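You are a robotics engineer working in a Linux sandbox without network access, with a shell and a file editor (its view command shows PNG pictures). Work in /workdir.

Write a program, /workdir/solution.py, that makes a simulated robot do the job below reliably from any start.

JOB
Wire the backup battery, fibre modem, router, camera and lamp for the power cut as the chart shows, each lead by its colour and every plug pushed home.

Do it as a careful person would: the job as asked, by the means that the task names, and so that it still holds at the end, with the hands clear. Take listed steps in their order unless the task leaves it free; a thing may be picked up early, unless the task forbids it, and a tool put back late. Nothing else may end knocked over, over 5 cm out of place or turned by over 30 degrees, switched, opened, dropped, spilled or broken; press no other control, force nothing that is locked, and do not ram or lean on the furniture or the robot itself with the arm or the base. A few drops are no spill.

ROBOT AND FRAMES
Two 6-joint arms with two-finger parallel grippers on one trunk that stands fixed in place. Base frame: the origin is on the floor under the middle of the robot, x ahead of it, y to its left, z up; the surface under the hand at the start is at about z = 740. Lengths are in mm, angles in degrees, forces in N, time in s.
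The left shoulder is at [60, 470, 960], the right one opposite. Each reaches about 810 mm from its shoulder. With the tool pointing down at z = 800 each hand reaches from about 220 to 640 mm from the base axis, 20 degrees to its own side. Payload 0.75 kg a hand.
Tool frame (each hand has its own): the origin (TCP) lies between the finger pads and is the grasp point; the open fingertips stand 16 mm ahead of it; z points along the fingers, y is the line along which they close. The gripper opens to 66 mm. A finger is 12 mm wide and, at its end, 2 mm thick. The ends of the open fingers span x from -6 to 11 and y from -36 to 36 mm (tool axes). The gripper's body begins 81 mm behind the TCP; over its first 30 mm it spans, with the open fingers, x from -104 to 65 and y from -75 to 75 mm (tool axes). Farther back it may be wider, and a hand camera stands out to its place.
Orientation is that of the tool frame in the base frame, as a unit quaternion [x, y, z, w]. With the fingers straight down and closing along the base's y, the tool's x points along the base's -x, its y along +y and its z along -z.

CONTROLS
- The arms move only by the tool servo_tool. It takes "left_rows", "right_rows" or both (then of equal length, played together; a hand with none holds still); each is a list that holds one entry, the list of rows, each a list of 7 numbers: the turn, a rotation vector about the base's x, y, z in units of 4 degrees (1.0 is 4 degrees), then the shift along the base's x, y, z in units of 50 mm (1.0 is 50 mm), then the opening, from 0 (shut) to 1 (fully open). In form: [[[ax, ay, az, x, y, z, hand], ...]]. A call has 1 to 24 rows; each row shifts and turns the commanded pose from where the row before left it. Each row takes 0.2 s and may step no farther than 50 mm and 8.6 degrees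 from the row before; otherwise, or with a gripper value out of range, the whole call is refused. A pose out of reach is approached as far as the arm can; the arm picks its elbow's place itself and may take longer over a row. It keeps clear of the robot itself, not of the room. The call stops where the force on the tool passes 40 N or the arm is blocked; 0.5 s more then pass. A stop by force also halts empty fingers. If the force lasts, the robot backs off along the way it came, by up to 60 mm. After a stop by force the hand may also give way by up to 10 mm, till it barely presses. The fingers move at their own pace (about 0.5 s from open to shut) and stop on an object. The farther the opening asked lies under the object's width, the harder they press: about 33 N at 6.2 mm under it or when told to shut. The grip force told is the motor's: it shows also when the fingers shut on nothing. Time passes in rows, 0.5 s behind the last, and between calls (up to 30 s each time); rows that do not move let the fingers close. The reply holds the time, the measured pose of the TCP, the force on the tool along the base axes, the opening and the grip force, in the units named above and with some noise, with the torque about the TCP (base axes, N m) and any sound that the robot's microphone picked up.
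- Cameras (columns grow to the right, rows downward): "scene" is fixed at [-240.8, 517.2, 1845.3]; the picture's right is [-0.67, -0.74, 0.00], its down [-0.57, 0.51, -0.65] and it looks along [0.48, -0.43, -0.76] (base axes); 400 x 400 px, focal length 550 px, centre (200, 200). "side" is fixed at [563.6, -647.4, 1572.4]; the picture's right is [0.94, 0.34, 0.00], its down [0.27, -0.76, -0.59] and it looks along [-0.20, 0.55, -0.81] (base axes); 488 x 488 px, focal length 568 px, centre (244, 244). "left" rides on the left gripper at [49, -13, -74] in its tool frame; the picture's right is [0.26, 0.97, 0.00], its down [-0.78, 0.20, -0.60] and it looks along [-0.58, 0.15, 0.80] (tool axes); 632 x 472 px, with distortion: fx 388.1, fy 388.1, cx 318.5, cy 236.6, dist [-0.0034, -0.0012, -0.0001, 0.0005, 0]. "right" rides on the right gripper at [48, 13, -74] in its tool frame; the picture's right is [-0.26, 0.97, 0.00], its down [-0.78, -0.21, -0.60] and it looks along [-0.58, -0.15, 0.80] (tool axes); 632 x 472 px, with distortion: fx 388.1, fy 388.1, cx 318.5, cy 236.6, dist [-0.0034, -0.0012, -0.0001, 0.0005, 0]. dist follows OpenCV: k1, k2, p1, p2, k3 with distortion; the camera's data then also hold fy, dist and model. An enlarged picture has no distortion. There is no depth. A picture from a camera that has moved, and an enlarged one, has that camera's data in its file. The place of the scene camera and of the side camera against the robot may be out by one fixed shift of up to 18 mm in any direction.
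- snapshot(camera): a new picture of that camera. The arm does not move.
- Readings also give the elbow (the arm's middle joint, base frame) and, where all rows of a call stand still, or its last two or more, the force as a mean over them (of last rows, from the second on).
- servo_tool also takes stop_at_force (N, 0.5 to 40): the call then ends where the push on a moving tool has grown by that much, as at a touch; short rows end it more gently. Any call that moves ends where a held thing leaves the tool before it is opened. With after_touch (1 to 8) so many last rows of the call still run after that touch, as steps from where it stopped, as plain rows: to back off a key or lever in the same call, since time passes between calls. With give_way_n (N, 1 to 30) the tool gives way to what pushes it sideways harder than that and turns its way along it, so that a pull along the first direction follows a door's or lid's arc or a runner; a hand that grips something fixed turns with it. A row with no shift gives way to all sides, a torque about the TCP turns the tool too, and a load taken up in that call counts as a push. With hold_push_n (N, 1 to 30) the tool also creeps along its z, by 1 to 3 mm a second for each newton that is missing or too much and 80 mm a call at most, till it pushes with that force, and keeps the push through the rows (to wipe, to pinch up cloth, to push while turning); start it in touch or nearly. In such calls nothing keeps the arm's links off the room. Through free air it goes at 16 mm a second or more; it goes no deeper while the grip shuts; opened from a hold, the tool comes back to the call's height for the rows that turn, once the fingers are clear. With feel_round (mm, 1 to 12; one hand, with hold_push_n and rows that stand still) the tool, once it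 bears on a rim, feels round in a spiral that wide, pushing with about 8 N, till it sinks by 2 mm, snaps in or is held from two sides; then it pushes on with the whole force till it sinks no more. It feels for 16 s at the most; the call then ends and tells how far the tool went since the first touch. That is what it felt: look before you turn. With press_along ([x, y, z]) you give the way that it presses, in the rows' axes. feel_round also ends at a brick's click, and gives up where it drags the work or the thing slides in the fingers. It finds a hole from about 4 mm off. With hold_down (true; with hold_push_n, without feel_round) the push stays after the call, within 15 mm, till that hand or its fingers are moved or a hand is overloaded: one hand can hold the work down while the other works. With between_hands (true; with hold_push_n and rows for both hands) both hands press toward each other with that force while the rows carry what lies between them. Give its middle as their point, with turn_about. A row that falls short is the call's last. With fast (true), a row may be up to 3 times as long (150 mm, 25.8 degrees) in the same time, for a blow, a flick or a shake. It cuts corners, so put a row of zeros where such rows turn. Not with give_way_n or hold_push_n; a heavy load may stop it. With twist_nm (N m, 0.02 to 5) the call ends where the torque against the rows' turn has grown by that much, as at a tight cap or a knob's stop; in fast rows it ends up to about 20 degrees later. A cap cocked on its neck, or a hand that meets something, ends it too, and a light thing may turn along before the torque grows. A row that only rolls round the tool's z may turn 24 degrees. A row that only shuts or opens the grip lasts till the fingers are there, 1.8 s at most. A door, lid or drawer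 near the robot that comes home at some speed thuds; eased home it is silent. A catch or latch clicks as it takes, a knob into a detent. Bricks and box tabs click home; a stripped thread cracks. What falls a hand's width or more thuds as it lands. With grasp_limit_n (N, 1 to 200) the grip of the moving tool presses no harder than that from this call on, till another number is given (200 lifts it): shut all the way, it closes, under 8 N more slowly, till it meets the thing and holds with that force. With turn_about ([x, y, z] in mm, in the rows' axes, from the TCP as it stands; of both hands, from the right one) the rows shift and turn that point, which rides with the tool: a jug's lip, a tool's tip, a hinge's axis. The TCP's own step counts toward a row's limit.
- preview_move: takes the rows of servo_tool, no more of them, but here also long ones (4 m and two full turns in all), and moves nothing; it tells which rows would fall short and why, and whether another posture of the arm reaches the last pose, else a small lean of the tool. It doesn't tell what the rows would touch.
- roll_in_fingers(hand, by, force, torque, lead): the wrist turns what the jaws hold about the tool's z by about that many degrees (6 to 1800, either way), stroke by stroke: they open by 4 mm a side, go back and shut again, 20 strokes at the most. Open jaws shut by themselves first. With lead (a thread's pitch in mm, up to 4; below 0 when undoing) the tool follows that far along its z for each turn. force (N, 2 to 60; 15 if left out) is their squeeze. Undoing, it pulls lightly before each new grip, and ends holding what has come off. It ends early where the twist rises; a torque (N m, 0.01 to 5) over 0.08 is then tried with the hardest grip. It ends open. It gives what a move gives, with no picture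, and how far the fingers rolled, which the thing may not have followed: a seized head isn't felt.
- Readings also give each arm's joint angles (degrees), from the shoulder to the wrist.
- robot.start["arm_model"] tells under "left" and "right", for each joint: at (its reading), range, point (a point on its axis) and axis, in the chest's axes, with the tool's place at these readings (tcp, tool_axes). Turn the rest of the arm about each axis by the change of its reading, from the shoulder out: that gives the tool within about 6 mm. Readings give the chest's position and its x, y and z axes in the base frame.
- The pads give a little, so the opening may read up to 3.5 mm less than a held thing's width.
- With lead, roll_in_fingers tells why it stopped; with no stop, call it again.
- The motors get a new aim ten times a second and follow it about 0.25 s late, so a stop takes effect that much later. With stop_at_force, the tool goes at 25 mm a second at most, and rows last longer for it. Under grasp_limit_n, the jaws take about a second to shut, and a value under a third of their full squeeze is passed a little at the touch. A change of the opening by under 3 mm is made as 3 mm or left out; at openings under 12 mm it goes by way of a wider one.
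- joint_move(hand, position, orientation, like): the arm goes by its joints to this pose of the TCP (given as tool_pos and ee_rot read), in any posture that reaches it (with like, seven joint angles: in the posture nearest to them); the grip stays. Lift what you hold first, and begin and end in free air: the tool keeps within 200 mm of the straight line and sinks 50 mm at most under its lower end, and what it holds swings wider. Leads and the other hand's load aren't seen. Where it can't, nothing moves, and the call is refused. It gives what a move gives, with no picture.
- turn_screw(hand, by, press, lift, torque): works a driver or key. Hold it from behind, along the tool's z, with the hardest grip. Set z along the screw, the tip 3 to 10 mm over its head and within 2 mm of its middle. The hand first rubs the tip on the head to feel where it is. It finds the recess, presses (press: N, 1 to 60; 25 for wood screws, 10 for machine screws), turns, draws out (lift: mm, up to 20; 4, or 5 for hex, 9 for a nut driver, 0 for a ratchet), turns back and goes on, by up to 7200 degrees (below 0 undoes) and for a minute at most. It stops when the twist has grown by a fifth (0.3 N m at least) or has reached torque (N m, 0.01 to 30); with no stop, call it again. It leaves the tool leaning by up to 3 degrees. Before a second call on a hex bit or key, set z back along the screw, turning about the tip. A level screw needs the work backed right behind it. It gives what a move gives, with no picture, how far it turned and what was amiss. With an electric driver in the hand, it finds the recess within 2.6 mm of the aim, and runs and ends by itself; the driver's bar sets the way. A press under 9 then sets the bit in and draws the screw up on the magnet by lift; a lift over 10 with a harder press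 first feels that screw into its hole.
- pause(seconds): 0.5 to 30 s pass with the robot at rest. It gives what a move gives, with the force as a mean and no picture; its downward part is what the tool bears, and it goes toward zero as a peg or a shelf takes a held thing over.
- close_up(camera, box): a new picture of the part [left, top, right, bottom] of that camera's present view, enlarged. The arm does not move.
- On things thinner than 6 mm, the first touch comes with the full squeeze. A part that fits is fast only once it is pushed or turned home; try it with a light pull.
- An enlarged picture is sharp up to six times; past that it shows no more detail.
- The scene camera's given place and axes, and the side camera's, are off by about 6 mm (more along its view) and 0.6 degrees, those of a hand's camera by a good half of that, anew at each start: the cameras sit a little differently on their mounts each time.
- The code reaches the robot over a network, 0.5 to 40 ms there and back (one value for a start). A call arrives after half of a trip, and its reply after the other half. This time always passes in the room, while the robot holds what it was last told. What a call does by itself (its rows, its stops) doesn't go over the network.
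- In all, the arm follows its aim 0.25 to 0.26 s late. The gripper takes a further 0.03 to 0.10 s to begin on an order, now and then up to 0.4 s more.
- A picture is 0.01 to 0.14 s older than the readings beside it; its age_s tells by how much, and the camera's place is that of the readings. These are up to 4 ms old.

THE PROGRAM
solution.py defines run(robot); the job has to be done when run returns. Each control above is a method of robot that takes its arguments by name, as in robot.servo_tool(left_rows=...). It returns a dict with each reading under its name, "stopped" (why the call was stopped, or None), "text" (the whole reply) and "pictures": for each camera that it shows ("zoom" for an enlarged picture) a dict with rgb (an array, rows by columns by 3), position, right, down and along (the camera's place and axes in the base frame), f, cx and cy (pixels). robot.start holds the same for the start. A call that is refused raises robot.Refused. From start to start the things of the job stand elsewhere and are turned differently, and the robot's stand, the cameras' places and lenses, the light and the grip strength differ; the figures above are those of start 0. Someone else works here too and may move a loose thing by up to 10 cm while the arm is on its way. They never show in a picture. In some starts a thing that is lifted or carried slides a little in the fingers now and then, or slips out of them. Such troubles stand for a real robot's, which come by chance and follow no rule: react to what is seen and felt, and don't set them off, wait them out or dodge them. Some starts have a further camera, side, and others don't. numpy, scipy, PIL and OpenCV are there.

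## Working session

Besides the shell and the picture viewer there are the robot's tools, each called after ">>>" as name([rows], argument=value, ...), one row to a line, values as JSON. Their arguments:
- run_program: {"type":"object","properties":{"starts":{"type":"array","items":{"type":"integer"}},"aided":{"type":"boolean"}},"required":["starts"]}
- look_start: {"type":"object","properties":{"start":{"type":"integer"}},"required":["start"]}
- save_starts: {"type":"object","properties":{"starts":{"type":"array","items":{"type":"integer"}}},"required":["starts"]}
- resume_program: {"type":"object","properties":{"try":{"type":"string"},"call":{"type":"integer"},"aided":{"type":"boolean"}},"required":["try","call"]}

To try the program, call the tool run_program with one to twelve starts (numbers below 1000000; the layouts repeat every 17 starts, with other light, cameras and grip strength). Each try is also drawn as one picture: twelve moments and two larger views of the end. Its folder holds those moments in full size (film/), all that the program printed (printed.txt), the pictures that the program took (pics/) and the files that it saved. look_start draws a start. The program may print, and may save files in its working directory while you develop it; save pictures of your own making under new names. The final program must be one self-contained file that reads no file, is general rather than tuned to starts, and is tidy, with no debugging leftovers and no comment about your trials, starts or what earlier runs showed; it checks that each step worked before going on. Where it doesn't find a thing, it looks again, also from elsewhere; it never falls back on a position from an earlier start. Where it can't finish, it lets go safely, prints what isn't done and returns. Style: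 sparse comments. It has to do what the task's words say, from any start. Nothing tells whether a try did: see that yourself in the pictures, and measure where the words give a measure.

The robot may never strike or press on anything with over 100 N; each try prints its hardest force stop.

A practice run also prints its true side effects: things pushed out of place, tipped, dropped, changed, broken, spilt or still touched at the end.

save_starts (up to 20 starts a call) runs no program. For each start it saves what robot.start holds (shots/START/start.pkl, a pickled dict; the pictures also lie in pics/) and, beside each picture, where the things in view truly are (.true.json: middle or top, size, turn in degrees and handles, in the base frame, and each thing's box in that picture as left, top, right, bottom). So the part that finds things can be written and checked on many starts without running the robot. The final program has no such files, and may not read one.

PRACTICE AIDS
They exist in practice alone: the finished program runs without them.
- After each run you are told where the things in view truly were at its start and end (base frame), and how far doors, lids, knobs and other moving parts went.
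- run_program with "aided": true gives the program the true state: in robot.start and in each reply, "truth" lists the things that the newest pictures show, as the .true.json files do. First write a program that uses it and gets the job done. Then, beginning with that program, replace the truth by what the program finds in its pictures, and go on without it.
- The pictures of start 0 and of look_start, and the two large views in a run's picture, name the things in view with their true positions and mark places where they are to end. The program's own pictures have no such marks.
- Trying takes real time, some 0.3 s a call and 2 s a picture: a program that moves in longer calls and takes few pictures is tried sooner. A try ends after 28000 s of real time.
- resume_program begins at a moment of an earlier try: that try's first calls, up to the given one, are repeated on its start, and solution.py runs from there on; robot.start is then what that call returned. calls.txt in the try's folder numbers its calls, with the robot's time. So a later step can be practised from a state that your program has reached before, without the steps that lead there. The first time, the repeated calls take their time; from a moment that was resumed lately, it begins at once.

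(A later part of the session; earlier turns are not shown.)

```bash
cd /workdir && cat src/e_table.py src/f_plan.py
```

```text
COLOURS = list(LEAD_LENGTHS)
UNSEEN, SHADED, BARE = -3, -2, -1
ROUNDING = 1.5
WOOD_TINT = np.float32([1, .58, .32])
ZONE = (-290, -3, -500, 470)


def disc(radius):
    return cv2.getStructuringElement(cv2.MORPH_ELLIPSE, (2 * radius + 1,) * 2)


def zone_grid(height):
    x, y = np.meshgrid(np.arange(ZONE[0], ZONE[1]), np.arange(ZONE[2], ZONE[3]), indexing='ij')
    return np.stack([x, y, np.full(x.shape, height)], -1).astype(float)


def colourfulness(rgb, colour, wood):
    """Above zero where a pixel is more like a lead of that colour than like wood of that brightness."""
    red, green, blue = np.moveaxis(np.log(rgb + 8.), -1, 0)
    light = red - np.log(wood + 8.)
    if colour == 'black':
        return np.minimum(-light - .6, np.minimum(.5 + red - green, .5 + red - blue))
    if colour == 'white':
        return np.minimum(np.minimum(blue - red + .5, light - .1), np.minimum(.2 + red - green, .25 + red - blue))
    if colour == 'yellow':
        return np.minimum(np.minimum(green - blue - .65, .29 - abs(red - green)), light + .1)
    if colour == 'red':
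        return np.minimum(red - green - 1, light + .4)
    return np.minimum(blue - red - .35, blue - green) if colour == 'blue' else np.minimum(green - red - .2, green - blue)


def label_table(view, board):
    """A picture as a map of the table at 1 mm a cell: the index of a lead's colour, BARE or UNSEEN."""
    grid = board.pose(zone_grid(5))
    rgb = view.sample(view.rgb, grid).astype(np.float32)
    free = 1 - view.finger_mask(1.5)
    for socket in board.filled:
        around = board.mouth(socket)(corners((-34, 0, -11, 11, -8, 8)))
        if view.camera.local(around)[:, 2].min() > 20:
            cv2.fillConvexPoly(free, cv2.convexHull(view.pixels(around).round().astype(np.int32)), 0)
    free[:2] = free[-2:] = free[:, :2] = free[:, -2:] = 0
    ray = grid - view.camera.p
    seen = (view.sample(free, grid) > 0) & (np.linalg.norm(ray, axis=-1) < 1.5 * -ray[..., 2])
    red = rgb[..., 0] + 8
    wooden, wood = (seen & like_wood(rgb)).astype(np.float32), np.full(red.shape, view.wood + 8, np.float32)
    for size in (30, 9):
        wooden *= red > .6 * wood
        wood = (cv2.GaussianBlur(red * wooden, (0, 0), size) + wood * .02) / (cv2.GaussianBlur(wooden, (0, 0), size) + .02)
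    scores = np.array([colourfulness(rgb, colour, wood - 8) for colour in COLOURS])
    labels = np.where(seen, np.where(scores.max(0) > 0, scores.argmax(0), BARE), UNSEEN).astype(np.int8)
    contrast, black = np.linalg.norm(rgb - wood[..., None] * WOOD_TINT, axis=-1), labels == COLOURS.index('black')
    for index in range(len(COLOURS)):
        own = labels == index
        labels[own & (contrast < .5 * cv2.dilate(contrast * own, disc(2)))] = BARE
    labels[black & (cv2.dilate(((labels >= 0) & ~black).astype(np.uint8), disc(4)) > 0)] = SHADED
    return labels


def plug_template(kind, yaw, radius):
    """Weights for a plug seen from above, about the middle of its body: positive on it, negative around it."""
    length, width, _ = KINDS[kind].body
    x, y = np.mgrid[-radius:radius + 1, -radius:radius + 1]
    along, across = np.moveaxis(np.stack([x, y], -1) @ heading(yaw)[:2, :2], -1, 0)
    behind = -along - length / 2
    body = (abs(along) < length / 2) & (abs(across) < width / 2 + .5)
    tail = (behind >= 0) & (behind < 16) & (abs(across) < np.where(behind < 10, 3, 2))
    around = (abs(across) < width / 2 + 7) & (along < length / 2 + 14) & (behind < 12) & ~body & ~tail
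    around &= (along < 0) | (abs(across) > KINDS[kind].tip[1] / 2 + 1) | (along > length / 2 + KINDS[kind].tip[0] + 1)
    ahead = (along > length / 2 + 2) & (along < length / 2 + 16) & (abs(across) < 3)
    flanks = body & (abs(across) > 3)
    return (.75 * flanks / flanks.sum() + .25 * tail / tail.sum() - around / around.sum() - .1 * ahead / ahead.sum()).astype(np.float32)


Plug = namedtuple('Plug', 'score colour kind pose')


def find_plugs(labels, colour, board, radius=30):
    """The plugs of one colour on a map, best first, as poses of their body's front face."""
    own = labels == COLOURS.index(colour)
    doubtful = (labels == UNSEEN) | (labels >= 0) | ((labels == SHADED) & (colour == 'black'))
    evidence = np.pad(np.where(own, 1, .3 * doubtful).astype(np.float32), radius + 8, constant_values=.3)
    thick = cv2.morphologyEx(own.astype(np.uint8), cv2.MORPH_OPEN, disc(3))
    fullness = cv2.blur(thick.astype(np.float32), (13, 13))
    kinds, found = {socket.kind for socket in SOCKETS if socket.colour == colour}, []
    templates = {(kind, yaw): plug_template(kind, yaw, radius) for kind in kinds for yaw in range(-180, 180, 6)}
    for _ in range(12):
        row, column = np.unravel_index(fullness.argmax(), fullness.shape)
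        if fullness[row, column] < .4:
            break
        cv2.circle(fullness, (int(column), int(row)), 14, 0, -1)
        patch = evidence[row:row + 2 * radius + 17, column:column + 2 * radius + 17]
        matches = {key: cv2.minMaxLoc(cv2.matchTemplate(patch, template, cv2.TM_CCORR)) for key, template in templates.items()}
        (kind, yaw), (_, score, _, (right, down)) = max(matches.items(), key=lambda match: match[1][1])
        length, _, height = KINDS[kind].body
        middle = Pose([row + down - 8 + ZONE[0], column + right - 8 + ZONE[2], height / 2], heading(yaw))
        found.append(Plug(score, colour, kind, board.pose @ middle.shifted(middle.R[:, 0] * length / 2)))
    found.sort(key=lambda plug: -plug.score)
    return [plug for k, plug in enumerate(found) if plug.score > .5 and all(apart(plug, other) for other in found[:k])]


def apart(one, other):
    offset = other.pose.local(one.pose([-11, 0, 0])) + [11, 0, 0]
    return abs(offset[0]) > 19 or abs(offset[1]) > 10


def plug_parts(kind):
    """The vertices of a plug's body and of its boot; x points along the plug from the body's front face."""
    (length, width, height), rounding = KINDS[kind].body, ROUNDING
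    angles = np.linspace(0, 2 * np.pi, 32, endpoint=False) + .01
    ring = np.c_[0 * angles, np.cos(angles), np.sin(angles)]
    core = ring * (width / 2 - rounding) if KINDS[kind].round else np.sign(ring) * [0, width / 2 - rounding, height / 2 - rounding]
    body = [core + rounding * np.cos(slope) * ring + [end + way * rounding * (np.sin(slope) - 1), 0, 0]
            for end, way in ((0, 1), (-length, -1)) for slope in np.radians([0, 30, 60, 90])]
    return np.vstack(body), np.vstack([ring * 3.5 - [length, 0, 0], ring * 2.5 - [length + 10, 0, 0]])


def outline(view, pose, kind):
    """Points on a plug's visible outline, in its own frame, and the outward directions there in the picture."""
    parts = plug_parts(kind)
    pixels = [view.pixels(pose(part)).astype(np.float32) for part in parts]
    scale, points, normals = view.lens.focal[0] / view.camera.local(pose.p)[2], [], []
    for k, part in enumerate(parts):
        order = cv2.convexHull(pixels[k], returnPoints=False)[:, 0]
        order = np.r_[order, order[0]]
        steps = np.diff(pixels[k][order], axis=0)
        way = np.r_[0, np.cumsum(np.linalg.norm(steps, axis=1))]
        stops = np.arange(0, way[-1], .7 * scale)
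        places = np.transpose([np.interp(stops, way, coordinate) for coordinate in part[order].T])
        tangents = steps[np.searchsorted(way, stops, 'right') - 1]
        other = cv2.convexHull(pixels[1 - k])
        free = np.array([cv2.pointPolygonTest(other, tuple(pixel), True) < -.8 * scale for pixel in view.pixels(pose(places))])
        free &= places[:, 0] > -KINDS[kind].body[0] - 9
        points.append(places[free])
        normals.append(tangents[free, ::-1] * [1, -1])
    normals = np.vstack(normals)
    return np.vstack(points), normals / np.linalg.norm(normals, axis=1, keepdims=True), scale


def find_edges(view, pose, colour, kind, reach):
    """Looks across a plug's outline, up to reach mm, for the place where its colour ends."""
    points, normals, scale = outline(view, pose, kind)
    pixels, step = view.pixels(pose(points)), max(.08, .4 / scale)
    side = int(max(.5, 2 / scale) / step)
    offsets = np.arange(-int(reach / step) - side, int(reach / step) + side + 1) * step
    lines = (pixels[:, None] + normals[:, None] * offsets[:, None] * scale).astype(np.float32)
    hidden = cv2.remap(view.finger_mask(.3, (1, -1) if colour == 'black' else (1,)), lines, None, cv2.INTER_NEAREST, borderValue=1)
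    profiles = cv2.remap(cv2.GaussianBlur(view.rgb.astype(np.float32), (0, 0), max(.7, .12 * scale)), lines, None, cv2.INTER_LINEAR)
    likeness = np.tanh(colourfulness(profiles, colour, view.wood) / .25)
    slope = np.linalg.norm(np.gradient(np.sqrt(profiles + 8), axis=1), axis=2)
    drop = likeness[:, :-2 * side] - likeness[:, 2 * side:]
    drop[likeness[:, :-2 * side] < -.3] = 0
    merit = np.clip(drop, 0, .8) * slope[:, side:-side] * (1 - .5 * (offsets[side:-side] / reach) ** 2)
    rows, best = np.arange(len(points)), merit.argmax(1) + side
    visible = hidden[:, len(offsets) // 2] == 0
    found = visible & (drop[rows, best - side] > .35) & (hidden[rows, best] == 0)
    before, peak, after = (slope[rows, best + k] for k in (-1, 0, 1))
    shift = offsets[best] + step * np.clip((before - after) / (2 * np.minimum(before + after - 2 * peak, -1e-6)), -1, 1)
    return points[found], normals[found] / scale, (pixels + normals * shift[:, None] * scale)[found], visible.sum()


def fit_plug(views, plug, spread, reaches=(4, 2.5, 1.5, .8)):
    """Fits a plug's outline in the pictures. Spread tells how well it is known beforehand (mm and degrees about its
    middle); the new score is the share of its outline that is seen in place."""
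    middle, change = Pose([-KINDS[plug.kind].body[0] / 2, 0, 0], np.eye(3)), np.zeros(6)

    def moved(change):
        return plug.pose @ middle.varied(change) @ middle.inverse()

    def gaps(change):
        pose = moved(change)
        return [((view.pixels(pose(points)) - places) * normals).sum(1) for view, (points, normals, places, _) in zip(views, edges)]

    def misses(change):
        errors = np.concatenate(gaps(change)) / (.2 * reach)
        return np.r_[.5 * errors / np.sqrt(1 + errors ** 2), change / spread]

    for reach in reaches:
        edges = [find_edges(view, moved(change), plug.colour, plug.kind, reach) for view in views]
        change = least_squares(misses, change, x_scale=spread, xtol=1e-3, ftol=1e-4).x
    score = min((abs(gap) < .45).sum() / max(edge[3], 20) for gap, edge in zip(gaps(change), edges))
    show_fit(views, plug._replace(score=score, pose=moved(change)), change, edges)  #D
    return plug._replace(score=score, pose=moved(change))


# back: from the plug's front to the fingertips; rise: their height over its underside; flip: 180 to face the cable
Hold = namedtuple('Hold', 'back pitch roll rise flip play')
Plan = namedtuple('Plan', 'cost arm plug hold socket spot')
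FINGERTIP = np.array([3.5, 0, 16])
GATE = np.array([-75., 0, 20])
FIRM_HOLDS = [Hold(back, pitch, roll, .7, 0, play) for back in (12, 9, 16) for pitch in (25, 20, 30, 15, 35, 40, 45)
              for roll in (0, -10, 10, -20, 20) for play in (6, 3)]
LOOSE_HOLDS = [Hold(back, pitch, roll, rise, flip, play) for back, rise in ((12, .7), (5, .7), (18, .7), (12, 4.3), (30, .3), (42, 0))
               for pitch in (10, -10, 30) for roll in (0, -15, 15, -30, 30) for flip in (0, 180) for play in (6, 3)]


def held_width(kind, hold):
    length, width, _ = KINDS[kind].body
    return width if hold.back < length + 3 else 6 if hold.back < length + 14 else 4


def opening_for(kind, hold):
    return held_width(kind, hold) + 2 * hold.play


def grasp_pose(plug, hold):
    """The tool's pose for a hold on a plug that lies on the table."""
    forward, height = plug.pose.R[:, 0], KINDS[plug.kind].body[2]
    slope = np.degrees(np.arcsin(forward[2])) * (hold.back < 25) * (-1 if hold.flip else 1)
    axes = hand_axes(plug.pose.yaw + hold.flip, hold.pitch + slope, hold.roll)
    above = hold.rise + 5 * abs(axes[2, 0]) + opening_for(plug.kind, hold) / 2 * abs(axes[2, 1])
    return Pose(plug.pose([-hold.back, 0, 0]) + UP * (above - height / 2) - axes @ FINGERTIP, axes)


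def nominal_in_hand(kind, hold):
    """A plug's pose in the tool's frame once the fingers have squared it."""
    plug = Plug(1, None, kind, Pose(np.zeros(3), np.eye(3)))
    return grasp_pose(plug, hold._replace(roll=0)).inverse()


def backed_off(tool, distance):
    return tool.shifted(-tool.R[:, 2] * distance)


class Planner:
    """Chooses the next plug, the arm and the hold, and where to lay a plug that cannot go straight to its socket."""

    def __init__(self, board, labels, setbacks):
        self.board, self.labels, self.setbacks, self.known = board, labels, setbacks, {}

    def cells(self, points):
        index = (self.board.pose.local(points)[..., :2] - ZONE[0::2]).round().astype(int)
        inside = ((index >= 0) & (index < self.labels.shape)).all(-1)
        index = np.clip(index, 0, np.array(self.labels.shape) - 1)
        return np.where(inside, self.labels[index[..., 0], index[..., 1]], UNSEEN)

    def patch(self, pose, along, across):
        x, y = np.meshgrid(np.arange(*along), np.r_[np.arange(*across), -np.arange(*across)], indexing='ij')
        return self.cells(pose(np.stack([x, y, 0 * x], -1)))

    def clutter(self, plug, hold):
        """The area of other cables that the fingers would land on or pinch."""
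        half, own = held_width(plug.kind, hold) / 2, COLOURS.index(plug.colour)
        along = -hold.back - 6, -hold.back + 7
        middle, beside = self.patch(plug.pose, along, (.5, half + 3)), self.patch(plug.pose, along, (half + 3, half + hold.play + 3.5))
        on_top = self.patch(plug.pose, along, (.5, half - 1))
        area = ((middle >= 0) & (middle != own)).sum() + (beside >= 0).sum()
        if hold.rise > 4:
            area = .15 * area + 2 * ((on_top >= 0) & (on_top != own)).sum()
        return area + (300 if (on_top == own).mean() < .25 else 0)

    def strain(self, arm, tools, opening, needed=3.):
        """A cost for poses near the arm's limits or near an obstacle; infinite if there is no room."""
        slack = min(arm.slack(tool) for tool in tools)
        room = min(clearance(self.board, tool, opening) for tool in tools) if slack > 0 else 0
        return np.inf if slack <= 0 or room < needed else max(0, 12 - slack) + max(0, 7 - room)

    def plugging_strain(self, arm, socket, hold):
        key = arm.side, socket, hold.back, hold.pitch
            home = self.board.mouth(socket) @ nominal_in_hand(socket.kind, hold).inverse()
            ways = [home.shifted(self.board.pose.R @ step) for step in ((0, 0, 0), (-30, 0, 0), GATE)]
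            self.known[key] = self.strain(arm, ways, KINDS[socket.kind].body[1] + 6, 1.5)

    def picking_strain(self, arm, plug, hold):
        tool = grasp_pose(plug, hold)
        return self.strain(arm, [tool, backed_off(tool, 30), backed_off(tool, 30).shifted(UP * 30)], opening_for(plug.kind, hold))

    def ranked(self, plug, socket, arms, holds, awkwardness):
        """Arms and holds with what they cost before the reach is checked, cheapest first."""
        clutter, options = {}, []
        for arm, hold in itertools.product(arms, holds):
            key = hold.back, hold.rise, hold.play
            if key not in clutter:
                clutter[key] = self.clutter(plug, hold)
            tried = sum((10 if (side, failed.back) == (arm.side, hold.back) else 0) + (6 if failed.pitch == hold.pitch else 0)
                        for place, side, failed in self.setbacks if place == socket)
            options.append((awkwardness(hold) + clutter[key] / 2 + tried, arm, hold))
        return sorted(options, key=lambda option: option[0])

    def direct(self, plug, socket, arms, limit=45.):
        best = Plan(limit, None, plug, None, socket, None)
        for cost, arm, hold in self.ranked(plug, socket, arms, FIRM_HOLDS, lambda hold: abs(hold.back - 12) + abs(hold.pitch - 25) / 3
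                                           + abs(hold.roll) / 2 + (6 - hold.play)):
            cost += self.plugging_strain(arm, socket, hold) if cost < best.cost else 0
            cost += self.picking_strain(arm, plug, hold) if cost < best.cost else 0
            if cost < best.cost:
                best = best._replace(cost=cost, arm=arm, hold=hold)
        return best if best.arm else None

    def spots(self, plug, socket):
        """Free places from which a plug can go straight to its socket, with a cost for each, cheapest first."""
        own, start, mouth = COLOURS.index(plug.colour), self.board.pose.inverse() @ plug.pose, self.board.mouth(socket)
        anchors = [self.board.mouth(other)([-35, 0, 0]) for other in self.board.filled if other.colour == plug.colour]
        places = []
        for x, y, yaw in itertools.product(range(-190, -60, 15), range(-400, 360, 20), range(-90, 91, 30)):
            spot = self.board.pose @ Pose([x, y, KINDS[plug.kind].body[2] / 2], heading(yaw))
            moved = np.hypot(x - start.p[0], y - start.p[1])
            if 25 < moved < 420 and all(np.linalg.norm(spot([-35, 0, 0]) - anchor) < LEAD_LENGTHS[plug.colour] - 50 for anchor in anchors):
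                cells = self.patch(spot, (-40, 20, 2), (1, 22, 2))
                turned = abs((yaw - start.yaw + 180) % 360 - 180)
                places.append((((cells >= 0) & (cells != own)).sum() / 3 + (cells == UNSEEN).mean() * 20 + moved / 25 + turned / 15
                               + np.linalg.norm(spot.p - mouth.p) / 50, spot))
        return sorted(places, key=lambda place: place[0])

    def convenient(self, plug, socket):
        """Whether some arm can pick a plug and plug it in with room to spare, even if it lands a little turned."""
        holds = [hold for hold in FIRM_HOLDS if hold.back == 12 and hold.roll == 0 and hold.play == 6]
        landings = [plug._replace(pose=plug.pose.varied(np.r_[0, 0, 0, 0, 0, yaw])) for yaw in (0, -15, 15)]
        return any(self.plugging_strain(arm, socket, hold) < 12 and all(self.picking_strain(arm, landed, hold) < 8 for landed in landings)
                   for arm in self.board.arms for hold in holds)

    def relay(self, plug, socket, arms):
        """A plan to take a plug by any hold and lay it where it is easy to take."""
        options = []
        for cost, arm, hold in self.ranked(plug, socket, arms, LOOSE_HOLDS, lambda hold: abs(hold.back - 12) / 3 + abs(hold.pitch - 10) / 8
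                                           + abs(hold.roll) / 4 + hold.rise * 2 + hold.flip / 30 + (6 - hold.play)):
            if sum(option[1] is arm for option in options) < 5:
                cost += self.picking_strain(arm, plug, hold)
                options += [(cost, arm, hold)] if cost < np.inf else []
        best = Plan(np.inf, None, plug, None, socket, None)
        options.sort(key=lambda option: option[0])
        for spot_cost, spot in self.spots(plug, socket) if options else []:
            if spot_cost + options[0][0] > best.cost:
                break
            laid = plug._replace(pose=spot)
            for cost, arm, hold in options:
                cost += spot_cost + (self.picking_strain(arm, laid, hold) if cost + spot_cost < best.cost else 0)
                if cost < best.cost:
                    if not self.convenient(laid, socket):
                        break
                    best = best._replace(cost=cost, arm=arm, hold=hold, spot=spot)
        return best if best.arm else None

    def pairs(self):
        """The plugs on the table with the sockets that they are meant for."""
        pairs = []
        for colour in COLOURS:
            sockets = [socket for socket in SOCKETS if socket.colour == colour and socket not in self.board.filled]
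            plugs = find_plugs(self.labels, colour, self.board)[:len(sockets)] if sockets else []
            if len({socket.kind for socket in sockets}) == 2:
                plugs.sort(key=lambda plug: -(self.patch(plug.pose, (-22, 0), (.5, 10)) == COLOURS.index(colour)).sum())
                sockets = sockets if len(plugs) == 2 else [socket for socket in sockets for plug in plugs if plug.kind == socket.kind]
            elif len(plugs) == len(sockets):
                plugs.sort(key=lambda plug: -plug.pose.p[1])
            else:
                sockets = sockets[::1 if plugs and plugs[0].pose.yaw > 0 else -1]
            pairs += [(plug._replace(kind=socket.kind), socket) for plug, socket in zip(plugs, sockets)]
        return pairs

    def next_plan(self):
        """Finishes a lead before the next, and takes leads near the board first, before others are laid over them."""
        pairs, begun = self.pairs(), {socket.colour for socket in self.board.filled}
        depth = {plug.colour: max(self.board.pose.local(other.pose.p)[0] for other, _ in pairs if other.colour == plug.colour)
                 for plug, _ in pairs}
        options = []
        for plug, socket in pairs:
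            plan = self.direct(plug, socket, self.board.arms)
            order = (-100 * (plug.colour in begun) - depth[plug.colour] / 2 + (plan.cost if plan else 45) / 2
                     + 30 * sum(place == socket for place, _, _ in self.setbacks) + 100 * max(0, .7 - plug.score))
            options.append((order, plug, socket, plan))
            print(f'   option {socket.device} {socket.label} {plug.colour} {plug.score:.2f}', self.board.pose.local(plug.pose.p)[:2], round(plug.pose.yaw), round(order), plan and (round(plan.cost), plan.arm.side, tuple(plan.hold)))  #D
        for _, plug, socket, plan in sorted(options, key=lambda option: option[0]):
            plan = plan or self.relay(plug, socket, self.board.arms)
            if plan:
                return plan
        return None
```

```bash
cd /workdir && cat src/g_job.py; cat dbg.py; cat exp/r3.py exp/r4.py; cat build.py sm.py
```

```text
HELD_SPREAD = np.array([1.2, .4, .7, 1.5, 3, 1.5])


class Job:
    def __init__(self, robot):
        self.robot = robot
        self.arms = [Arm(robot, side) for side in ('left', 'right')]
        self.board, self.active = Board(self.arms), self.arms[1]
        self.labels, self.setbacks = None, []

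    def travel(self, arm, goal, margin=12., step=35.):
        """Moves through free air, by a detour up and away from the board if the straight way is not clear."""
        def room(tool):
            return clearance(self.board, tool, max(arm.opening, arm.width), arm.load)

        self.use(arm)
        start = arm.tool()
        margin, lowest = min(margin, room(start) - 2, room(goal) - 2), min(start.p[2], goal.p[2]) - 12
        for back, up in ((0, 0), (40, 10), (0, 50), (80, 30), (50, 90), (-40, 50), (110, 70), (0, 140), (90, 160)):
            aside = self.board.pose.R @ [-back, 0, up]
            detour = [pose.shifted(aside) for pose in (start, goal) if back + up and arm.slack(pose.shifted(aside)) > 0]
            path = arm.route(detour + [goal], step)
            if all(tool.p[2] > lowest and room(tool) > margin for tool in map(arm.tool, path)):
                return arm.follow(path)
        raise Trouble(f'no clear way for the {arm.side} arm')

    def park(self, arm):
        arm.opening, rest = FULL_OPENING, Pose([300, 350 * arm.sign, NOMINAL_TABLE + 240], hand_axes(0, 0))
        if self.board.pose is None:
            arm.move(rest)
        else:
            self.travel(arm, rest)

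    def use(self, arm):
        if self.active is not arm:
            self.park(self.active)
            self.active = arm

    def find_board(self, arm):
        self.use(arm)
        for y, x, pitch in ((150, 270, 15), (80, 270, 15), (220, 270, 15), (120, 330, 15), (20, 250, 12), (150, 230, 5)):
            arm.move(Pose([x, y * arm.sign, NOMINAL_TABLE + 165], hand_axes(-10 * arm.sign, pitch)))
            view = arm.look()
            if self.board.find(view):
                return view
        raise Trouble(f'the {arm.side} camera does not find the devices')

    def calibration_poses(self, arm, count):
        """Safe poses that look at the sockets, with joint angles as different as can be."""
        random, poses = np.random.default_rng(0), []
        for y, distance, yaw, pitch, roll in random.uniform((-60, 140, -55, -10, -35), (300, 260, 55, 40, 35), (900, 5)):
            axes = self.board.pose.R @ hand_axes(yaw, pitch, roll)
            pose = arm.aim(self.board.pose([0, y * arm.sign, SOCKET_HEIGHT]), distance, axes, 6)
            sight = self.board.pose.R.T @ pose.R @ arm.mount.R[:, 2]
            if (sight[0] > .6 and sight[2] < -.25 and pose.p[1] * arm.sign > -60 and pose.p[0] > 230 and arm.slack(pose) > 8
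                    and pose(hand_points(FULL_OPENING))[:, 2].min() > NOMINAL_TABLE + 50 and clearance(self.board, pose, FULL_OPENING) > 35):
                poses.append(pose)
        angles = np.array([arm.solve(pose) for pose in poses]) * [1.5, 2, 1.5, .7, 1.5, .7]
        chosen = [np.linalg.norm(angles - angles.mean(0), axis=1).argmin()]
        while len(chosen) < count:
            chosen.append(np.linalg.norm(angles[:, None] - angles[chosen], axis=2).min(1).argmax())
        order = [chosen.pop(0)]
        while chosen:
            order.append(chosen.pop(np.linalg.norm(angles[chosen] - angles[order[-1]], axis=1).argmin()))
        return [poses[k] for k in order]

    def calibrate(self, arm):
        views = [self.find_board(arm)]
        for pose in self.calibration_poses(arm, 14):
            self.travel(arm, pose, 25)
            views.append(arm.look())
            self.board.observe(views[-1], 16)
            self.board.adjust()
        for view in views:
            view.update()
            self.board.observe(view, 4)
        self.board.adjust()
        print('rms', np.sqrt(np.mean(self.board.fit.fun[:-52] ** 2)) * .5, len(self.board.sightings), self.board.state)  #D

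    def viewpoint(self, target, distance, arms, yaw=0., pitch=-20.):
        """The arm and pose nearest to a wish from which the camera looks down on a target."""
        options = [(abs(turned) / 10 + abs(raised) / 5 + abs(rolled) / 4 + abs(farther) * 30, arm,
                    arm.aim(target, distance * (1 + farther), hand_axes(yaw + turned, pitch + raised, rolled)))
                   for turned in (0, -15, 15, -30, 30, -50, 50, -90, 90) for raised in (0, 10, 20, 32) for rolled in (0, -15, 15)
                   for farther in (0, .25) for arm in arms]
        best = np.inf, None, None
        for cost, arm, pose in sorted(options, key=lambda option: option[0]):
            if cost >= best[0]:
                break
            slack = arm.slack(pose)
            if (slack > 2 and cost + max(0, 12 - slack) < best[0] and clearance(self.board, pose, FULL_OPENING) > 12
                    and pose(hand_points(FULL_OPENING))[:, 2].min() > self.board.pose.p[2] + 55):
                best = cost + max(0, 12 - slack), arm, pose
        if best[1] is None:
            raise Trouble('a place cannot be looked at')
        return best[1:]

    def survey(self, shift=(0, 0)):
        """Maps the table in front of the board."""
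        stations = [self.viewpoint(self.board.pose([shift[0] - 125, y + shift[1], 0]), 270, self.arms) for y in range(-410, 401, 135)]
        stations.sort(key=lambda station: abs(station[1].p[1]) if station[0] is self.active else 2000 - abs(station[1].p[1]))
        grid = self.board.pose(zone_grid(0))
        self.labels, nearest = np.full(grid.shape[:2], UNSEEN, np.int8), np.full(grid.shape[:2], np.inf)
        for arm, pose in stations:
            arm.opening = FULL_OPENING
            self.travel(arm, pose, step=42)
            view = arm.look()
            labels, distance = label_table(view, self.board), np.linalg.norm(grid - view.camera.p, axis=-1)
            better = (labels != UNSEEN) & (distance < nearest)
            self.labels[better], nearest[better] = labels[better], distance[better]
        show_map(self)  #D

    def planner(self):
        return Planner(self.board, self.labels, self.setbacks)

    def inspect(self, plan):
        """Looks at a plug from close above. Returns the picture and a plan that is based on it."""
        arm, plug = plan.arm, plan.plug
        arm.opening = FULL_OPENING
        self.travel(*self.viewpoint(plug.pose([-12, 0, 0]), 160, [arm], plug.pose.yaw + plan.hold.flip))
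        view = arm.zoom(plug.pose(corners((-58, 32, -35, 35, 0, 0))))
        labels = label_table(view, self.board)
        self.labels = np.where(labels == UNSEEN, self.labels, labels)
        near = [found for found in find_plugs(labels, plug.colour, self.board) if np.linalg.norm(found.pose.p - plug.pose.p) < 30]
        if not near:
            raise Trouble(f'the {plug.colour} plug is no longer where it was')
        plug = fit_plug([view], near[0]._replace(kind=plug.kind), np.array([3, 3, 1.5, 2, 3, 8]))
        plan = self.planner().direct(plug, plan.socket, [arm], 55) or self.planner().relay(plug, plan.socket, [arm])
        if plan is None:
            raise Trouble(f'there is no room to take the {plug.colour} plug')
        return view, plan

    def close_look(self, arm, plug):
        length = KINDS[plug.kind].body[0]
        return arm.zoom(plug.pose(corners((-length - 14, 12, -13, 13, -10, 10))))

    def close_on(self, arm, plug, hold):
        """Goes down round a plug and shuts. Returns the plug's pose in the tool's frame."""
        tool = grasp_pose(plug, hold)
        arm.settle(backed_off(tool, 14), .9, FINGERTIP, tries=3)
        arm.settle(tool, .9, FINGERTIP, tries=2)
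        print('   at grasp', tool.local(arm.tool()(FINGERTIP)) - FINGERTIP, arm.force)  #D
        arm.grip(0)
        width = held_width(plug.kind, hold)
        print('   grip', arm.width, width, tool.local(arm.tool()(FINGERTIP)) - FINGERTIP, arm.force)  #D
        if not max(width - 3.6, 1.2) < arm.width < width + 1.5:
            raise Trouble(f'the fingers did not shut on the {plug.colour} plug alone')
        lying = arm.tool().inverse() @ plug.pose
        forward, across = unit(lying.R[:, 0] * [1, 0, 1]), np.array([0, np.sign(lying.R[1, 1]), 0])
        in_hand = Pose(lying.p * [1, 0, 1], np.transpose([forward, across, np.cross(forward, across)]))
        arm.load = in_hand(corners((0, KINDS[plug.kind].tip[0], -6, 6, -4, 4)))
        return in_hand

    def pick(self, plan, above):
        arm, plug, hold = plan.arm, plan.plug, plan.hold
        arm.opening = opening_for(plug.kind, hold)
        self.travel(arm, backed_off(grasp_pose(plug, hold), 30))
        plug = fit_plug([above, self.close_look(arm, plug)], plug, np.array([2, 2, 2, 4, 5, 4]))
        if plug.score < .25:
            raise Trouble(f'the {plug.colour} plug is not where it was')
        in_hand = self.close_on(arm, plug, hold)
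        print('   plug at', self.board.pose.local(plug.pose.p), 'in hand', in_hand.p)  #D
        fit_plug([self.close_look(arm, plug)], plug._replace(pose=arm.tool() @ in_hand), HELD_SPREAD, (2, 1.2, .8))  #D
        tool = arm.tool()
        arm.move(backed_off(tool, 30), backed_off(tool, 30).shifted(UP * 30), step=15)
        return in_hand

    def let_go(self, arm, opening):
        arm.grip(opening)
        arm.load = np.zeros((0, 3))
        arm.move(backed_off(arm.tool(), 38), step=14)

    def lay_down(self, plan):
        arm, tool = plan.arm, grasp_pose(plan.plug._replace(pose=plan.spot), plan.hold)
        self.travel(arm, backed_off(tool, 30).shifted(UP * 30), step=25)
        arm.move(backed_off(tool, 10), tool.shifted(UP * 1.5), step=15)
        self.let_go(arm, opening_for(plan.plug.kind, plan.hold) + 6)

    def line_up(self, arm, socket, plug, in_hand):
        """Brings a held plug before its socket and measures both. Returns the socket's pose and the plug's in the hand."""
        mouth = self.board.mouth(socket)
        gate = (mouth @ in_hand.inverse()).shifted(mouth.R @ (GATE - [0, 17 * arm.sign, 0]))
        self.travel(arm, gate, step=25)
        held = plug._replace(pose=arm.tool() @ in_hand)
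        view = arm.zoom(np.vstack([held.pose(corners((-36, 10, -12, 12, -9, 9))), mouth(corners((0, 0, -14, 14, -10, 12)))]))
        held = fit_plug([view], held, HELD_SPREAD, (3, 2, 1.2, .8))
        if held.score < .2:
            raise Trouble(f'the {plug.colour} plug has slipped')
        place = match_socket(view, socket, mouth, 3)
        print('   socket', None if place is None else mouth.local(place), arm.width)  #D
        return mouth if place is None else Pose(place, mouth.R), view.tool.inverse() @ held.pose

    def push_home(self, arm, socket, mouth, in_hand):
        length, axis = KINDS[socket.kind].tip[0], mouth.R[:, 0]
        tip, home = in_hand([length, 0, 0]), mouth @ in_hand.inverse()
        arm.move(home.shifted(-axis * (length + 22)), step=20)
        error = arm.settle(home.shifted(-axis * (length + 4)), .4, tip, (.3, 1, 1))
        print('   settled', error)  #D
        for force in (0, 1, 2, 3, 4, 6, 8, 10, 12, 14, 16, 18, 20, 22, 24, 26, 28, 30, 32, 34):
            depth = mouth.local(arm.tool()(in_hand.p))[0]
            reply = arm.lean(home.shifted(axis * (depth + 2)), axis, force, tip)
            print('   push', force, mouth.local(arm.tool()(tip)) - [length, 0, 0], np.degrees(turn_between(home.R, arm.tool().R)), arm.force, arm.width)  #D
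            if 'snap' in reply['text'] or 'click' in reply['text']:
                break
        arm.lean(home.shifted(axis * mouth.local(arm.tool()(in_hand.p))[0]), axis, 0, tip)

    def gap_at(self, socket, arms):
        """How far a socket's plug stands out from home, seen from above; None if there is none."""
        mouth = self.board.mouth(socket)
        for arm in arms:
            arm.opening = FULL_OPENING
        arm, pose = self.viewpoint(mouth([-12, 0, 0]), 150, arms, 0, -10)
        self.travel(arm, pose)
        plug = Plug(0, socket.colour, socket.kind, mouth)
        plug = fit_plug([self.close_look(arm, plug)], plug, np.array([6, .5, .4, 1, 1, 1]), (5, 3, 1.5, .8))
        return -mouth.local(plug.pose.p)[0] if plug.score > .25 else None

    def carry_out(self, plan):
        above, plan = self.inspect(plan)
        print('PLAN', self.robot.calls, plan.socket, round(plan.cost), plan.arm.side, tuple(plan.hold), plan.spot and self.board.pose.local(plan.spot.p))  #D
        arm, socket, in_hand = plan.arm, plan.socket, self.pick(plan, above)
        if plan.spot is not None:
            return self.lay_down(plan)
        mouth, in_hand = self.line_up(arm, socket, plan.plug, in_hand)
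        checkpoint(self, arm=arm, socket=socket, mouth=mouth, in_hand=in_hand, plug=plan.plug)  #D
        self.push_home(arm, socket, mouth, in_hand)
        self.let_go(arm, KINDS[socket.kind].body[1] + 12)
        self.board.filled.add(socket)
        print('   gap', self.gap_at(socket, [arm]))
import pickle, time, os, sys
np.set_printoptions(precision=2, suppress=True, linewidth=190)
LOG = []


def note(arm, reply):
    extra = [l for l in reply['text'].split('\n') if not l.startswith(('left_', 'right_', 'chest', 'clock', 'stops so far')) and 'joints allow' not in l]
    if extra or reply['stopped']:
        print('  NOTE', getattr(arm.robot, 'calls', 0), reply['clock'], reply['stopped'], extra)
    LOG.append(('move', getattr(arm.robot, 'calls', 0), arm.side, arm.command.copy(), arm.q.copy(), arm.sag.copy(), arm.force.copy(), arm.width))


class Recorder:
    def __init__(self, robot):
        self.inner, self.start, self.calls, self.record, self.truth = robot, robot.start, 0, [], robot.start.get('truth')
        self.Refused = robot.Refused

    def __getattr__(self, name):
        if name.startswith('__') or name == 'inner':
        def call(**kw):
            self.calls += 1
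            reply = getattr(self.inner, name)(**kw)
            light = dict(reply)
            if 'pictures' in light:
                light['pictures'] = {k: dict({a: b for a, b in v.items() if a != 'rgb'}, png=cv2.imencode('.png', np.ascontiguousarray(v['rgb']), [cv2.IMWRITE_PNG_COMPRESSION, 1])[1]) for k, v in reply['pictures'].items()}
            if reply.get('truth'):
                self.truth = reply['truth']
            self.record.append((self.calls, name, kw, light))
            return reply
        return call

    def save(self):
        pickle.dump(dict(start=self.start, record=self.record, log=LOG), open('log.pkl', 'wb'))
        ims = [im for f in FITS for im in f]
        for k in range(0, len(ims), 16):
            page = (ims[k:k + 16] + [np.zeros_like(ims[0])] * 16)[:16]
            cv2.imwrite(f'fits{k // 16}.png', np.vstack([np.hstack(page[i:i + 4]) for i in range(0, 16, 4)]))


FITS = []


def show_fit(views, plug, change, edges):
    print(f'   fit {views[-1].call} {plug.colour} {plug.kind} {plug.score:.2f}', change)
    ims = []
    for v, e in zip(views, edges):
        pts, n, scale = outline(v, plug.pose, plug.kind); u = v.pixels(plug.pose(pts)); c = v.pixels(plug.pose([-13, 0, 0]))
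        k = 7 / scale; M = np.array([[-k, 0, 160 + k * c[0]], [0, -k, 140 + k * c[1]]])
        im = cv2.warpAffine((255 * (v.rgb / 255.) ** .7).astype('u1')[..., ::-1].copy(), M, (320, 280), flags=cv2.INTER_LINEAR)
        for p in u @ M[:, :2].T + M[:, 2]: cv2.circle(im, tuple((p * 8).astype(int)), 5, (255, 0, 255), -1, cv2.LINE_AA, 3)
        for p in e[2] @ M[:, :2].T + M[:, 2]: cv2.circle(im, tuple((p * 8).astype(int)), 5, (255, 255, 0), -1, cv2.LINE_AA, 3)
        cv2.putText(im, f'{v.call} {plug.kind} {plug.score:.2f}', (3, 14), 0, .5, (255, 255, 255)); ims.append(im)
    FITS.append(ims)


def checkpoint(job, **more):
    robot = job.robot
    views, job.board.sightings, fit = job.board.sightings, [], job.board.__dict__.pop('fit', None)
    job.__dict__.pop('views', None)
    state = dict(job={k: v for k, v in job.__dict__.items() if k not in ('robot', 'arms', 'board')}, state=job.board.state, more=more,
                 arms=[{k: v for k, v in a.__dict__.items() if k != 'robot'} for a in job.arms])
    job.board.sightings = views
    pickle.dump(flatten(state, job), open(f'ck{robot.calls}.pkl', 'wb')); print('CHECKPOINT', robot.calls)


def flatten(x, job):
    if isinstance(x, Pose): return ('@Pose', x.p, x.R)
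    if isinstance(x, Arm): return ('@Arm', job.arms.index(x))
    if hasattr(x, '_fields'): return ('@' + type(x).__name__, *[flatten(v, job) for v in x])
    if isinstance(x, dict): return ('@dict', [(flatten(k, job), flatten(v, job)) for k, v in x.items()])
    if isinstance(x, set): return ('@set', [flatten(v, job) for v in x])
    if isinstance(x, (list, tuple)): return type(x)(flatten(v, job) for v in x)
    return x


def unflatten(x, job):
    if isinstance(x, tuple) and x and isinstance(x[0], str) and x[0].startswith('@'):
        if x[0] == '@Arm': return job.arms[x[1]]
        if x[0] == '@dict': return {unflatten(k, job): unflatten(v, job) for k, v in x[1]}
        if x[0] == '@set': return {unflatten(v, job) for v in x[1]}
        return globals()[x[0][1:]](*[unflatten(v, job) for v in x[1:]])
    if isinstance(x, (list, tuple)): return type(x)(unflatten(v, job) for v in x)
    return x


def restore(robot, run, call):
    start = robot.start
    robot.start = pickle.load(open(f'/workdir/runs/{run}/log.pkl', 'rb'))['start']
    job = Job(robot); robot.calls = call
    state = unflatten(pickle.load(open(f'/workdir/runs/{run}/ck{call}.pkl', 'rb')), job)
    job.__dict__.update(state['job']); job.board.set_state(state['state'])
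    for a, d in zip(job.arms, state['arms']): a.__dict__.update(d)
    return job, state['more']


PAL = np.array([(0, 255, 255), (0, 0, 255), (0, 0, 0), (255, 80, 0), (255, 255, 255), (0, 200, 0), (90, 90, 90), (40, 70, 110), (60, 100, 150)], 'u1')


def show_map(job):
    im = PAL[job.labels][::-1, ::-1].copy(); cv2.putText(im, str(job.robot.calls), (3, 280), 0, .6, (255, 255, 255))
    cv2.imwrite(f'map{job.robot.calls:04d}.png', im)
def run(robot):
    import traceback
    robot = Recorder(robot); t = time.time()
    sys.stdout = open('dbg.txt', 'w', buffering=1)
    try:
        job = Job(robot)
        for arm in job.arms:
            job.calibrate(arm)
        pickle.dump(dict(state=job.board.state, errors=[a.errors for a in job.arms]), open('cal.pkl', 'wb'))
        for k in range(7):
            job.survey(); checkpoint(job)
            plan = job.planner().next_plan()
            try:
                job.carry_out(plan)
            except Trouble as e:
                print('TROUBLE', robot.calls, e); job.setbacks.append((plan.socket, plan.arm.side, plan.hold))
                if plan.arm.opening < 60: job.let_go(plan.arm, 35)
            print('time', time.time() - t)
    except Exception:
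        print(traceback.format_exc())
    finally:
        robot.save(); sys.stdout.flush()
def run(robot):
    import traceback
    robot = Recorder(robot); sys.stdout = open('dbg.txt', 'w', buffering=1)
    try:
        job, m = restore(robot, '012_start0', 93); a = m['arm']
        home = m['mouth'] @ m['in_hand'].inverse(); P = home.shifted([-40, 0, 0]); a.move(P); a.move(P)
        T0 = a.chain(a.q)[0]; q0 = a.q.copy(); print(np.degrees(q0))
        def raw(rows, **kw):
            r = robot.servo_tool(left_rows=[[[0, 0, 0, *[float(x) / 50 for x in d], 0] for d in rows]], **kw); a.read(r); T = a.chain(a.q)[0]
            return np.r_[T.p - T0.p, np.degrees(turn_between(T0.R, T.R)), np.degrees(a.q - q0)]
        Z = (0, 0, 0)
        for name, f, kw in (('zero', lambda s: [Z, Z], {}), ('.001', lambda s: [(s * .001, 0, 0), Z], {}), ('.1', lambda s: [(s * .1, 0, 0), Z], {}), ('1', lambda s: [(s, 0, 0), Z], {}),
                        ('1 stop', lambda s: [(s, 0, 0), Z], dict(stop_at_force=20)), ('.1x8', lambda s: [(s * .1, 0, 0)] * 8, {}), ('5', lambda s: [(s * 5, 0, 0), Z], {}), ('1 nozero', lambda s: [(s, 0, 0)], {})):
            X = np.array([raw(f((-1) ** k), **kw) for k in range(12)])
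            print(name, 'sd', np.sqrt((X[0::2].var(0) + X[1::2].var(0)) / 2), '\n   y', X[:, 1], '\n   z', X[:, 2], '\n   q3', X[:, 9])
    except Exception:
        print(traceback.format_exc())
    finally:
        robot.save(); sys.stdout.flush()
#!/usr/bin/env python3
# build.py final | dev [extra files]
import sys,glob,re
mode=sys.argv[1]
text=''.join(open(f).read() for f in sorted(glob.glob('/workdir/src/*.py')))
if mode=='final':
    text=''.join(l for l in text.splitlines(True) if not l.rstrip().endswith('#D'))
else:
    text+='\n\n'+open('/workdir/dbg.py').read()
    for f in sys.argv[2:]: text+='\n\n'+open(f).read()
open('/workdir/lib.py' if mode=='lib' else '/workdir/solution.py','w').write(text)
import sys,re
for run in sys.argv[1:]:
    print('==',run); push=[]; out=''
    def flush():
        global push
        if push:
            f=lambda l:[float(x) for x in re.findall(r'-?\d+\.?\d*',l)]
            P=[f(l) for l in push]; print('      push n=%d first(%.1f %.1f %.1f) last f=%d (%.1f %.1f %.1f) F=%.0f'%(len(P),*P[0][1:4],P[-1][0],*P[-1][1:4],P[-1][7]), 'x:',' '.join('%.0f'%p[1] for p in P)); push=[]
    for l in open(f'runs/{run}/dbg.txt'):
        if 'push' in l[:9]: push.append(l); continue
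        if 'NOTE' in l:
            if 'heard' in l: out+=' '+re.search(r'heard[^\']*',l).group(0)
            continue
        if l.startswith(('PLAN','TROUBLE','Trace','time')) or 'gap' in l[:8]: 
            if out: print('     ',out); out=''
            flush()
        if l.startswith('PLAN'): print(re.sub(r"Socket\(device='(\w+)', label='([\w ]+)'.*colour='(\w+)'\)",r'\1 \2 \3',l.strip()))
        elif l.startswith('TROUBLE'): print(l[:110].strip())
        elif 'fit' in l[:7]: out+=' '+l.split()[4]
        elif l.strip().startswith(('settled','grip')): out+=' '+l.split()[0]+' %.1f'%float(l.split()[1])
        elif l.strip().startswith('socket'): out+=' '+re.sub(r'\s+',' ',l.strip())
        elif 'gap' in l[:8]: print('      gap',l.split()[1][:5])
```

```bash
cd /workdir && python3 sm.py 012_start0 012_start1 012_start8; grep -n "blocked" runs/012_start8/dbg.txt | cut -c1-600; cat runs/012_start8/calls.txt | tail -8 | cut -c1-250
```

```text
== 012_start0
       0.85
PLAN 81 FIBRE LAN yellow 2 left (12, 25, 0, 0.7, 0, 6) None
       0.80 grip 12.9 0.82 0.99 socket [ 0. 0.02 -0.29] 12.9 settled 1.3
      push n=19 first(-19.3 2.4 -1.5) last f=32 (-12.3 2.9 -2.3) F=-36 x: -19 -18 -14 -13 -13 -13 -13 -13 -13 -13 -13 -13 -13 -12 -12 -12 -12 -12 -12
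TROUBLE 120 the left arm was held up: stopped in row 3 (left hand): the force on the tool passed its limit at
       0.89
PLAN 140 ROUTER WAN yellow 19 left (12, 25, 0, 0.7, 0, 3) None
       0.84 grip 12.9 0.84 0.99 socket [-0. 0.01 -0.21] 12.9 settled 2.8 heard: snap 0.86
      push n=12 first(-14.2 -1.4 0.5) last f=18 (-0.4 -0.2 0.5) F=-23 x: -14 -13 -11 -10 -8 -6 -6 -6 -4 -4 -4 -0
      gap -0.31
       0.87
PLAN 194 FIBRE LAN yellow 8 left (16, 20, 0, 0.7, 0, 6) None
       0.84 grip 12.9 0.99 0.99 socket [ 0. -0.05 -0.24] 12.9 settled 1.4
      push n=18 first(-16.3 2.2 0.9) last f=30 (-12.4 2.8 -1.5) F=-37 x: -16 -13 -13 -13 -13 -13 -13 -13 -13 -13 -13 -13 -13 -13 -13 -13 -12 -12
TROUBLE 232 the left arm was held up: stopped in row 4 (left hand): the force on the tool passed its limit at
       0.87
PLAN 252 FIBRE LAN yellow 16 left (9, 30, 10, 0.7, 0, 6) None
       0.82 grip 12.9 1.00 1.00 socket [-0. 0.12 -0.21] 12.9 settled 1.0 heard: snap 0.84
      push n=11 first(-17.2 0.9 -0.8) last f=16 (-0.5 0.4 0.0) F=-16 x: -17 -15 -12 -10 -8 -6 -5 -4 -4 -2 -0
      gap 0.140
       0.89
PLAN 304 BACKUP USB A white 8 right (12, 35, 0, 0.7, 0, 6) None
       0.92 grip 15.9 1.00 1.00 socket None 15.9 settled 1.7
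      push n=14 first(-11.8 0.0 -0.3) last f=22 (-9.1 -1.0 -2.5) F=-36 x: -12 -10 -10 -10 -10 -10 -10 -10 -9 -9 -9 -9 -9 -9
TROUBLE 339 the right arm was held up: stopped in row 3 (right hand): the arm was blocked; the commanded pose
       0.88
PLAN 359 CAMERA 5V white 14 right (16, 25, 20, 0.7, 0, 6) None
       0.79 grip 12.2 0.48 0.31 socket [-0. 0.19 0.09] 12.2 settled 1.1 heard: snap 0.73
      push n=14 first(-9.2 0.4 0.0) last f=22 (0.8 -0.1 -0.2) F=-25 x: -9 -8 -7 -7 -7 -6 -5 -5 -5 -5 -4 -4 -4 1
      gap 0.248
       1.00
PLAN 415 BACKUP USB A white 11 right (16, 25, -10, 0.7, 0, 6) None
       0.95 grip 16.3 0.62 0.69 socket [-0. -0.03 -0.11] 15.9 settled 0.9
      push n=14 first(-12.3 1.3 -0.2) last f=22 (-8.5 2.5 -0.2) F=-32 x: -12 -10 -10 -10 -10 -10 -10 -10 -10 -9 -9 -9 -9 -9
TROUBLE 449 the right arm was held up: stopped in row 3 (right hand): the arm was blocked; the commanded pose
== 012_start1
       0.81
PLAN 87 FIBRE LAN yellow 2 left (12, 25, 0, 0.7, 0, 6) None
       0.82 grip 12.9 0.86 0.93 socket [-0. -0.2 -0.02] 12.9 settled 0.8 heard: snap 0.79
      push n=11 first(-17.1 -1.5 -0.8) last f=16 (-1.5 0.2 -0.4) F=-21 x: -17 -15 -12 -12 -12 -11 -11 -11 -11 -6 -1
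      gap 0.513
       0.82
PLAN 141 ROUTER WAN yellow 18 left (12, 25, 0, 0.7, 0, 3) None
       0.78 grip 12.9 0.44 0.99 socket None 12.9 settled 0.6 heard: snap 0.73
      push n=11 first(-16.0 -1.3 0.0) last f=16 (-1.2 -1.1 1.3) F=-23 x: -16 -13 -11 -8 -7 -7 -7 -6 -6 -5 -1
      gap -0.55
       0.87
PLAN 194 FIBRE 9V red 2 left (12, 25, 0, 0.7, 0, 6) None
       0.86 grip 10.6 1.00 0.92 socket [ 0. 0.03 -0.21] 10.6 settled 0.8 heard: snap 0.84
      push n=13 first(-12.5 -1.8 0.9) last f=20 (0.5 -0.8 1.0) F=-30 x: -13 -9 -7 -6 -6 -5 -4 -4 -4 -3 -3 -1 1
      gap -1.05
       0.86
PLAN 247 BACKUP 9V red 5 right (12, 25, 0, 0.7, 0, 6) None
       0.78 grip 10.6 1.00 1.00 socket [-0. -0.07 -0.52] 10.6 settled 2.6 heard: snap
      push n=11 first(-11.4 -0.4 1.5) last f=16 (-3.7 1.4 1.1) F=-25 x: -11 -10 -8 -8 -8 -7 -7 -6 -6 -5 -4
TROUBLE 277 the right arm was held up: stopped in row 4 (right hand): the arm was blocked; the commanded pose
       0.81
PLAN 297 CAMERA 5V white 2 right (12, 25, 0, 0.7, 0, 6) None
       0.77 grip 12.0 0.71 0.88 socket [0. 0.1 0.41] 12.0 settled 1.0 heard: snap 0.58
      push n=11 first(-8.4 0.8 2.1) last f=16 (-0.3 0.1 0.6) F=-24 x: -8 -7 -6 -6 -6 -6 -5 -5 -4 -4 -0
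      gap 0.390
       0.60
PLAN 350 BACKUP USB A white 27 right (12, 25, 0, 0.7, 0, 6) None
       0.22
TROUBLE 352 the white plug is not where it was
       0.67
PLAN 373 BACKUP USB A white 35 right (16, 30, 0, 0.7, 0, 6) None
       0.56 grip 15.9 1.00 1.00 socket [ 0. -0.31 -0.24] 15.9 settled 2.7 heard: snap 0.79
      push n=12 first(-14.6 -0.2 -1.4) last f=18 (-0.8 0.9 0.6) F=-26 x: -15 -12 -10 -8 -8 -8 -7 -6 -6 -6 -3 -1
      gap -0.51
== 012_start8
       0.56
PLAN 82 FIBRE LAN yellow 6 left (12, 25, 0, 0.7, 0, 6) None
       0.53 grip 12.9 0.56 0.97 socket [ 0. 0.01 -0.1 ] 12.9 settled 1.3 heard: snap 0.79
      push n=18 first(-16.5 -0.2 -0.0) last f=30 (-0.1 0.2 0.7) F=-34 x: -16 -14 -11 -10 -10 -7 -6 -6 -5 -5 -5 -4 -4 -4 -4 -4 -4 -0
      gap -0.56
       0.77
PLAN 141 ROUTER WAN yellow 9 left (12, 25, 0, 0.7, 0, 3) None
       0.76 grip 12.8 0.39 1.00 socket None 12.8 settled 0.8 heard: snap 0.82
      push n=10 first(-16.5 -2.4 1.8) last f=14 (-1.0 0.1 0.4) F=-19 x: -16 -13 -11 -10 -7 -6 -5 -4 -4 -1
      gap -0.20
       0.63
PLAN 193 ROUTER 12V black 2 left (12, 25, 0, 0.7, 0, 6) None
       0.66 grip 10.7 0.55 1.00 socket [-0. -0.01 -0.17] 10.7 settled 1.1 heard: snap 0.68
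      push n=14 first(-13.8 0.5 -0.6) last f=22 (1.5 0.3 0.3) F=-33 x: -14 -10 -8 -6 -6 -5 -5 -4 -3 -3 -2 -2 0 1
      gap -0.45
       0.58
PLAN 246 BACKUP 12V black 10 right (12, 25, 10, 0.7, 0, 3) None
       0.55 grip 10.7 0.81 1.00 socket [-0. 0.27 -0.45] 10.7 settled 1.5 heard: snap 0.98
      push n=10 first(-13.0 0.2 0.4) last f=14 (0.8 -0.2 0.3) F=-20 x: -13 -9 -8 -6 -6 -5 -4 -3 -3 1
      gap -1.12
       0.69
PLAN 298 CAMERA 5V white 2 right (12, 25, 0, 0.7, 0, 6) None
       0.76 grip 11.9 0.88 0.88 socket [ 0. 0.04 -0.47] 11.9 settled 1.9 heard: snap 0.63
      push n=10 first(-10.1 -0.2 0.8) last f=14 (0.0 0.3 1.3) F=-24 x: -10 -6 -5 -5 -5 -4 -4 -3 -2 0
      gap 0.056
       0.80
PLAN 351 BACKUP USB A white 3 right (12, 25, 0, 0.7, 0, 6) None
       0.67 grip 15.8 0.81 1.00 socket None 15.8 settled 1.2 heard: snap 0.79
      push n=11 first(-10.4 0.6 1.4) last f=16 (-1.1 0.5 0.9) F=-23 x: -10 -10 -9 -9 -8 -8 -8 -6 -6 -4 -1
      gap -0.35
       0.86
PLAN 403 BACKUP 9V red 3 right (12, 25, 0, 0.7, 0, 6) None
       0.82 grip 10.5 1.00 0.98 socket [ 0. -0.11 -0.2 ] 10.5 settled 4.2
      push n=11 first(-9.9 0.9 0.8) last f=16 (-3.2 0.3 -0.3) F=-28 x: -10 -8 -7 -7 -7 -6 -5 -5 -4 -4 -3
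TROUBLE 432 the right arm was held up: stopped in row 4 (right hand): the arm was blocked; the commanded pose
259:  NOTE 432 672.3 stopped in row 4 (right hand): the arm was blocked; the commanded pose is now the measured one ['stops so far: 1', 'stopped in row 4 (right hand): the arm was blocked; the commanded pose is now the measured one']
260:TROUBLE 432 the right arm was held up: stopped in row 4 (right hand): the arm was blocked; the commanded pose is now the measured one
427 665.7 s servo_tool
428 667.0 s servo_tool
429 668.3 s servo_tool
430 669.7 s servo_tool
431 671.0 s servo_tool
432 672.3 s servo_tool
433 673.6 s servo_tool
434 675.0 s servo_tool
```

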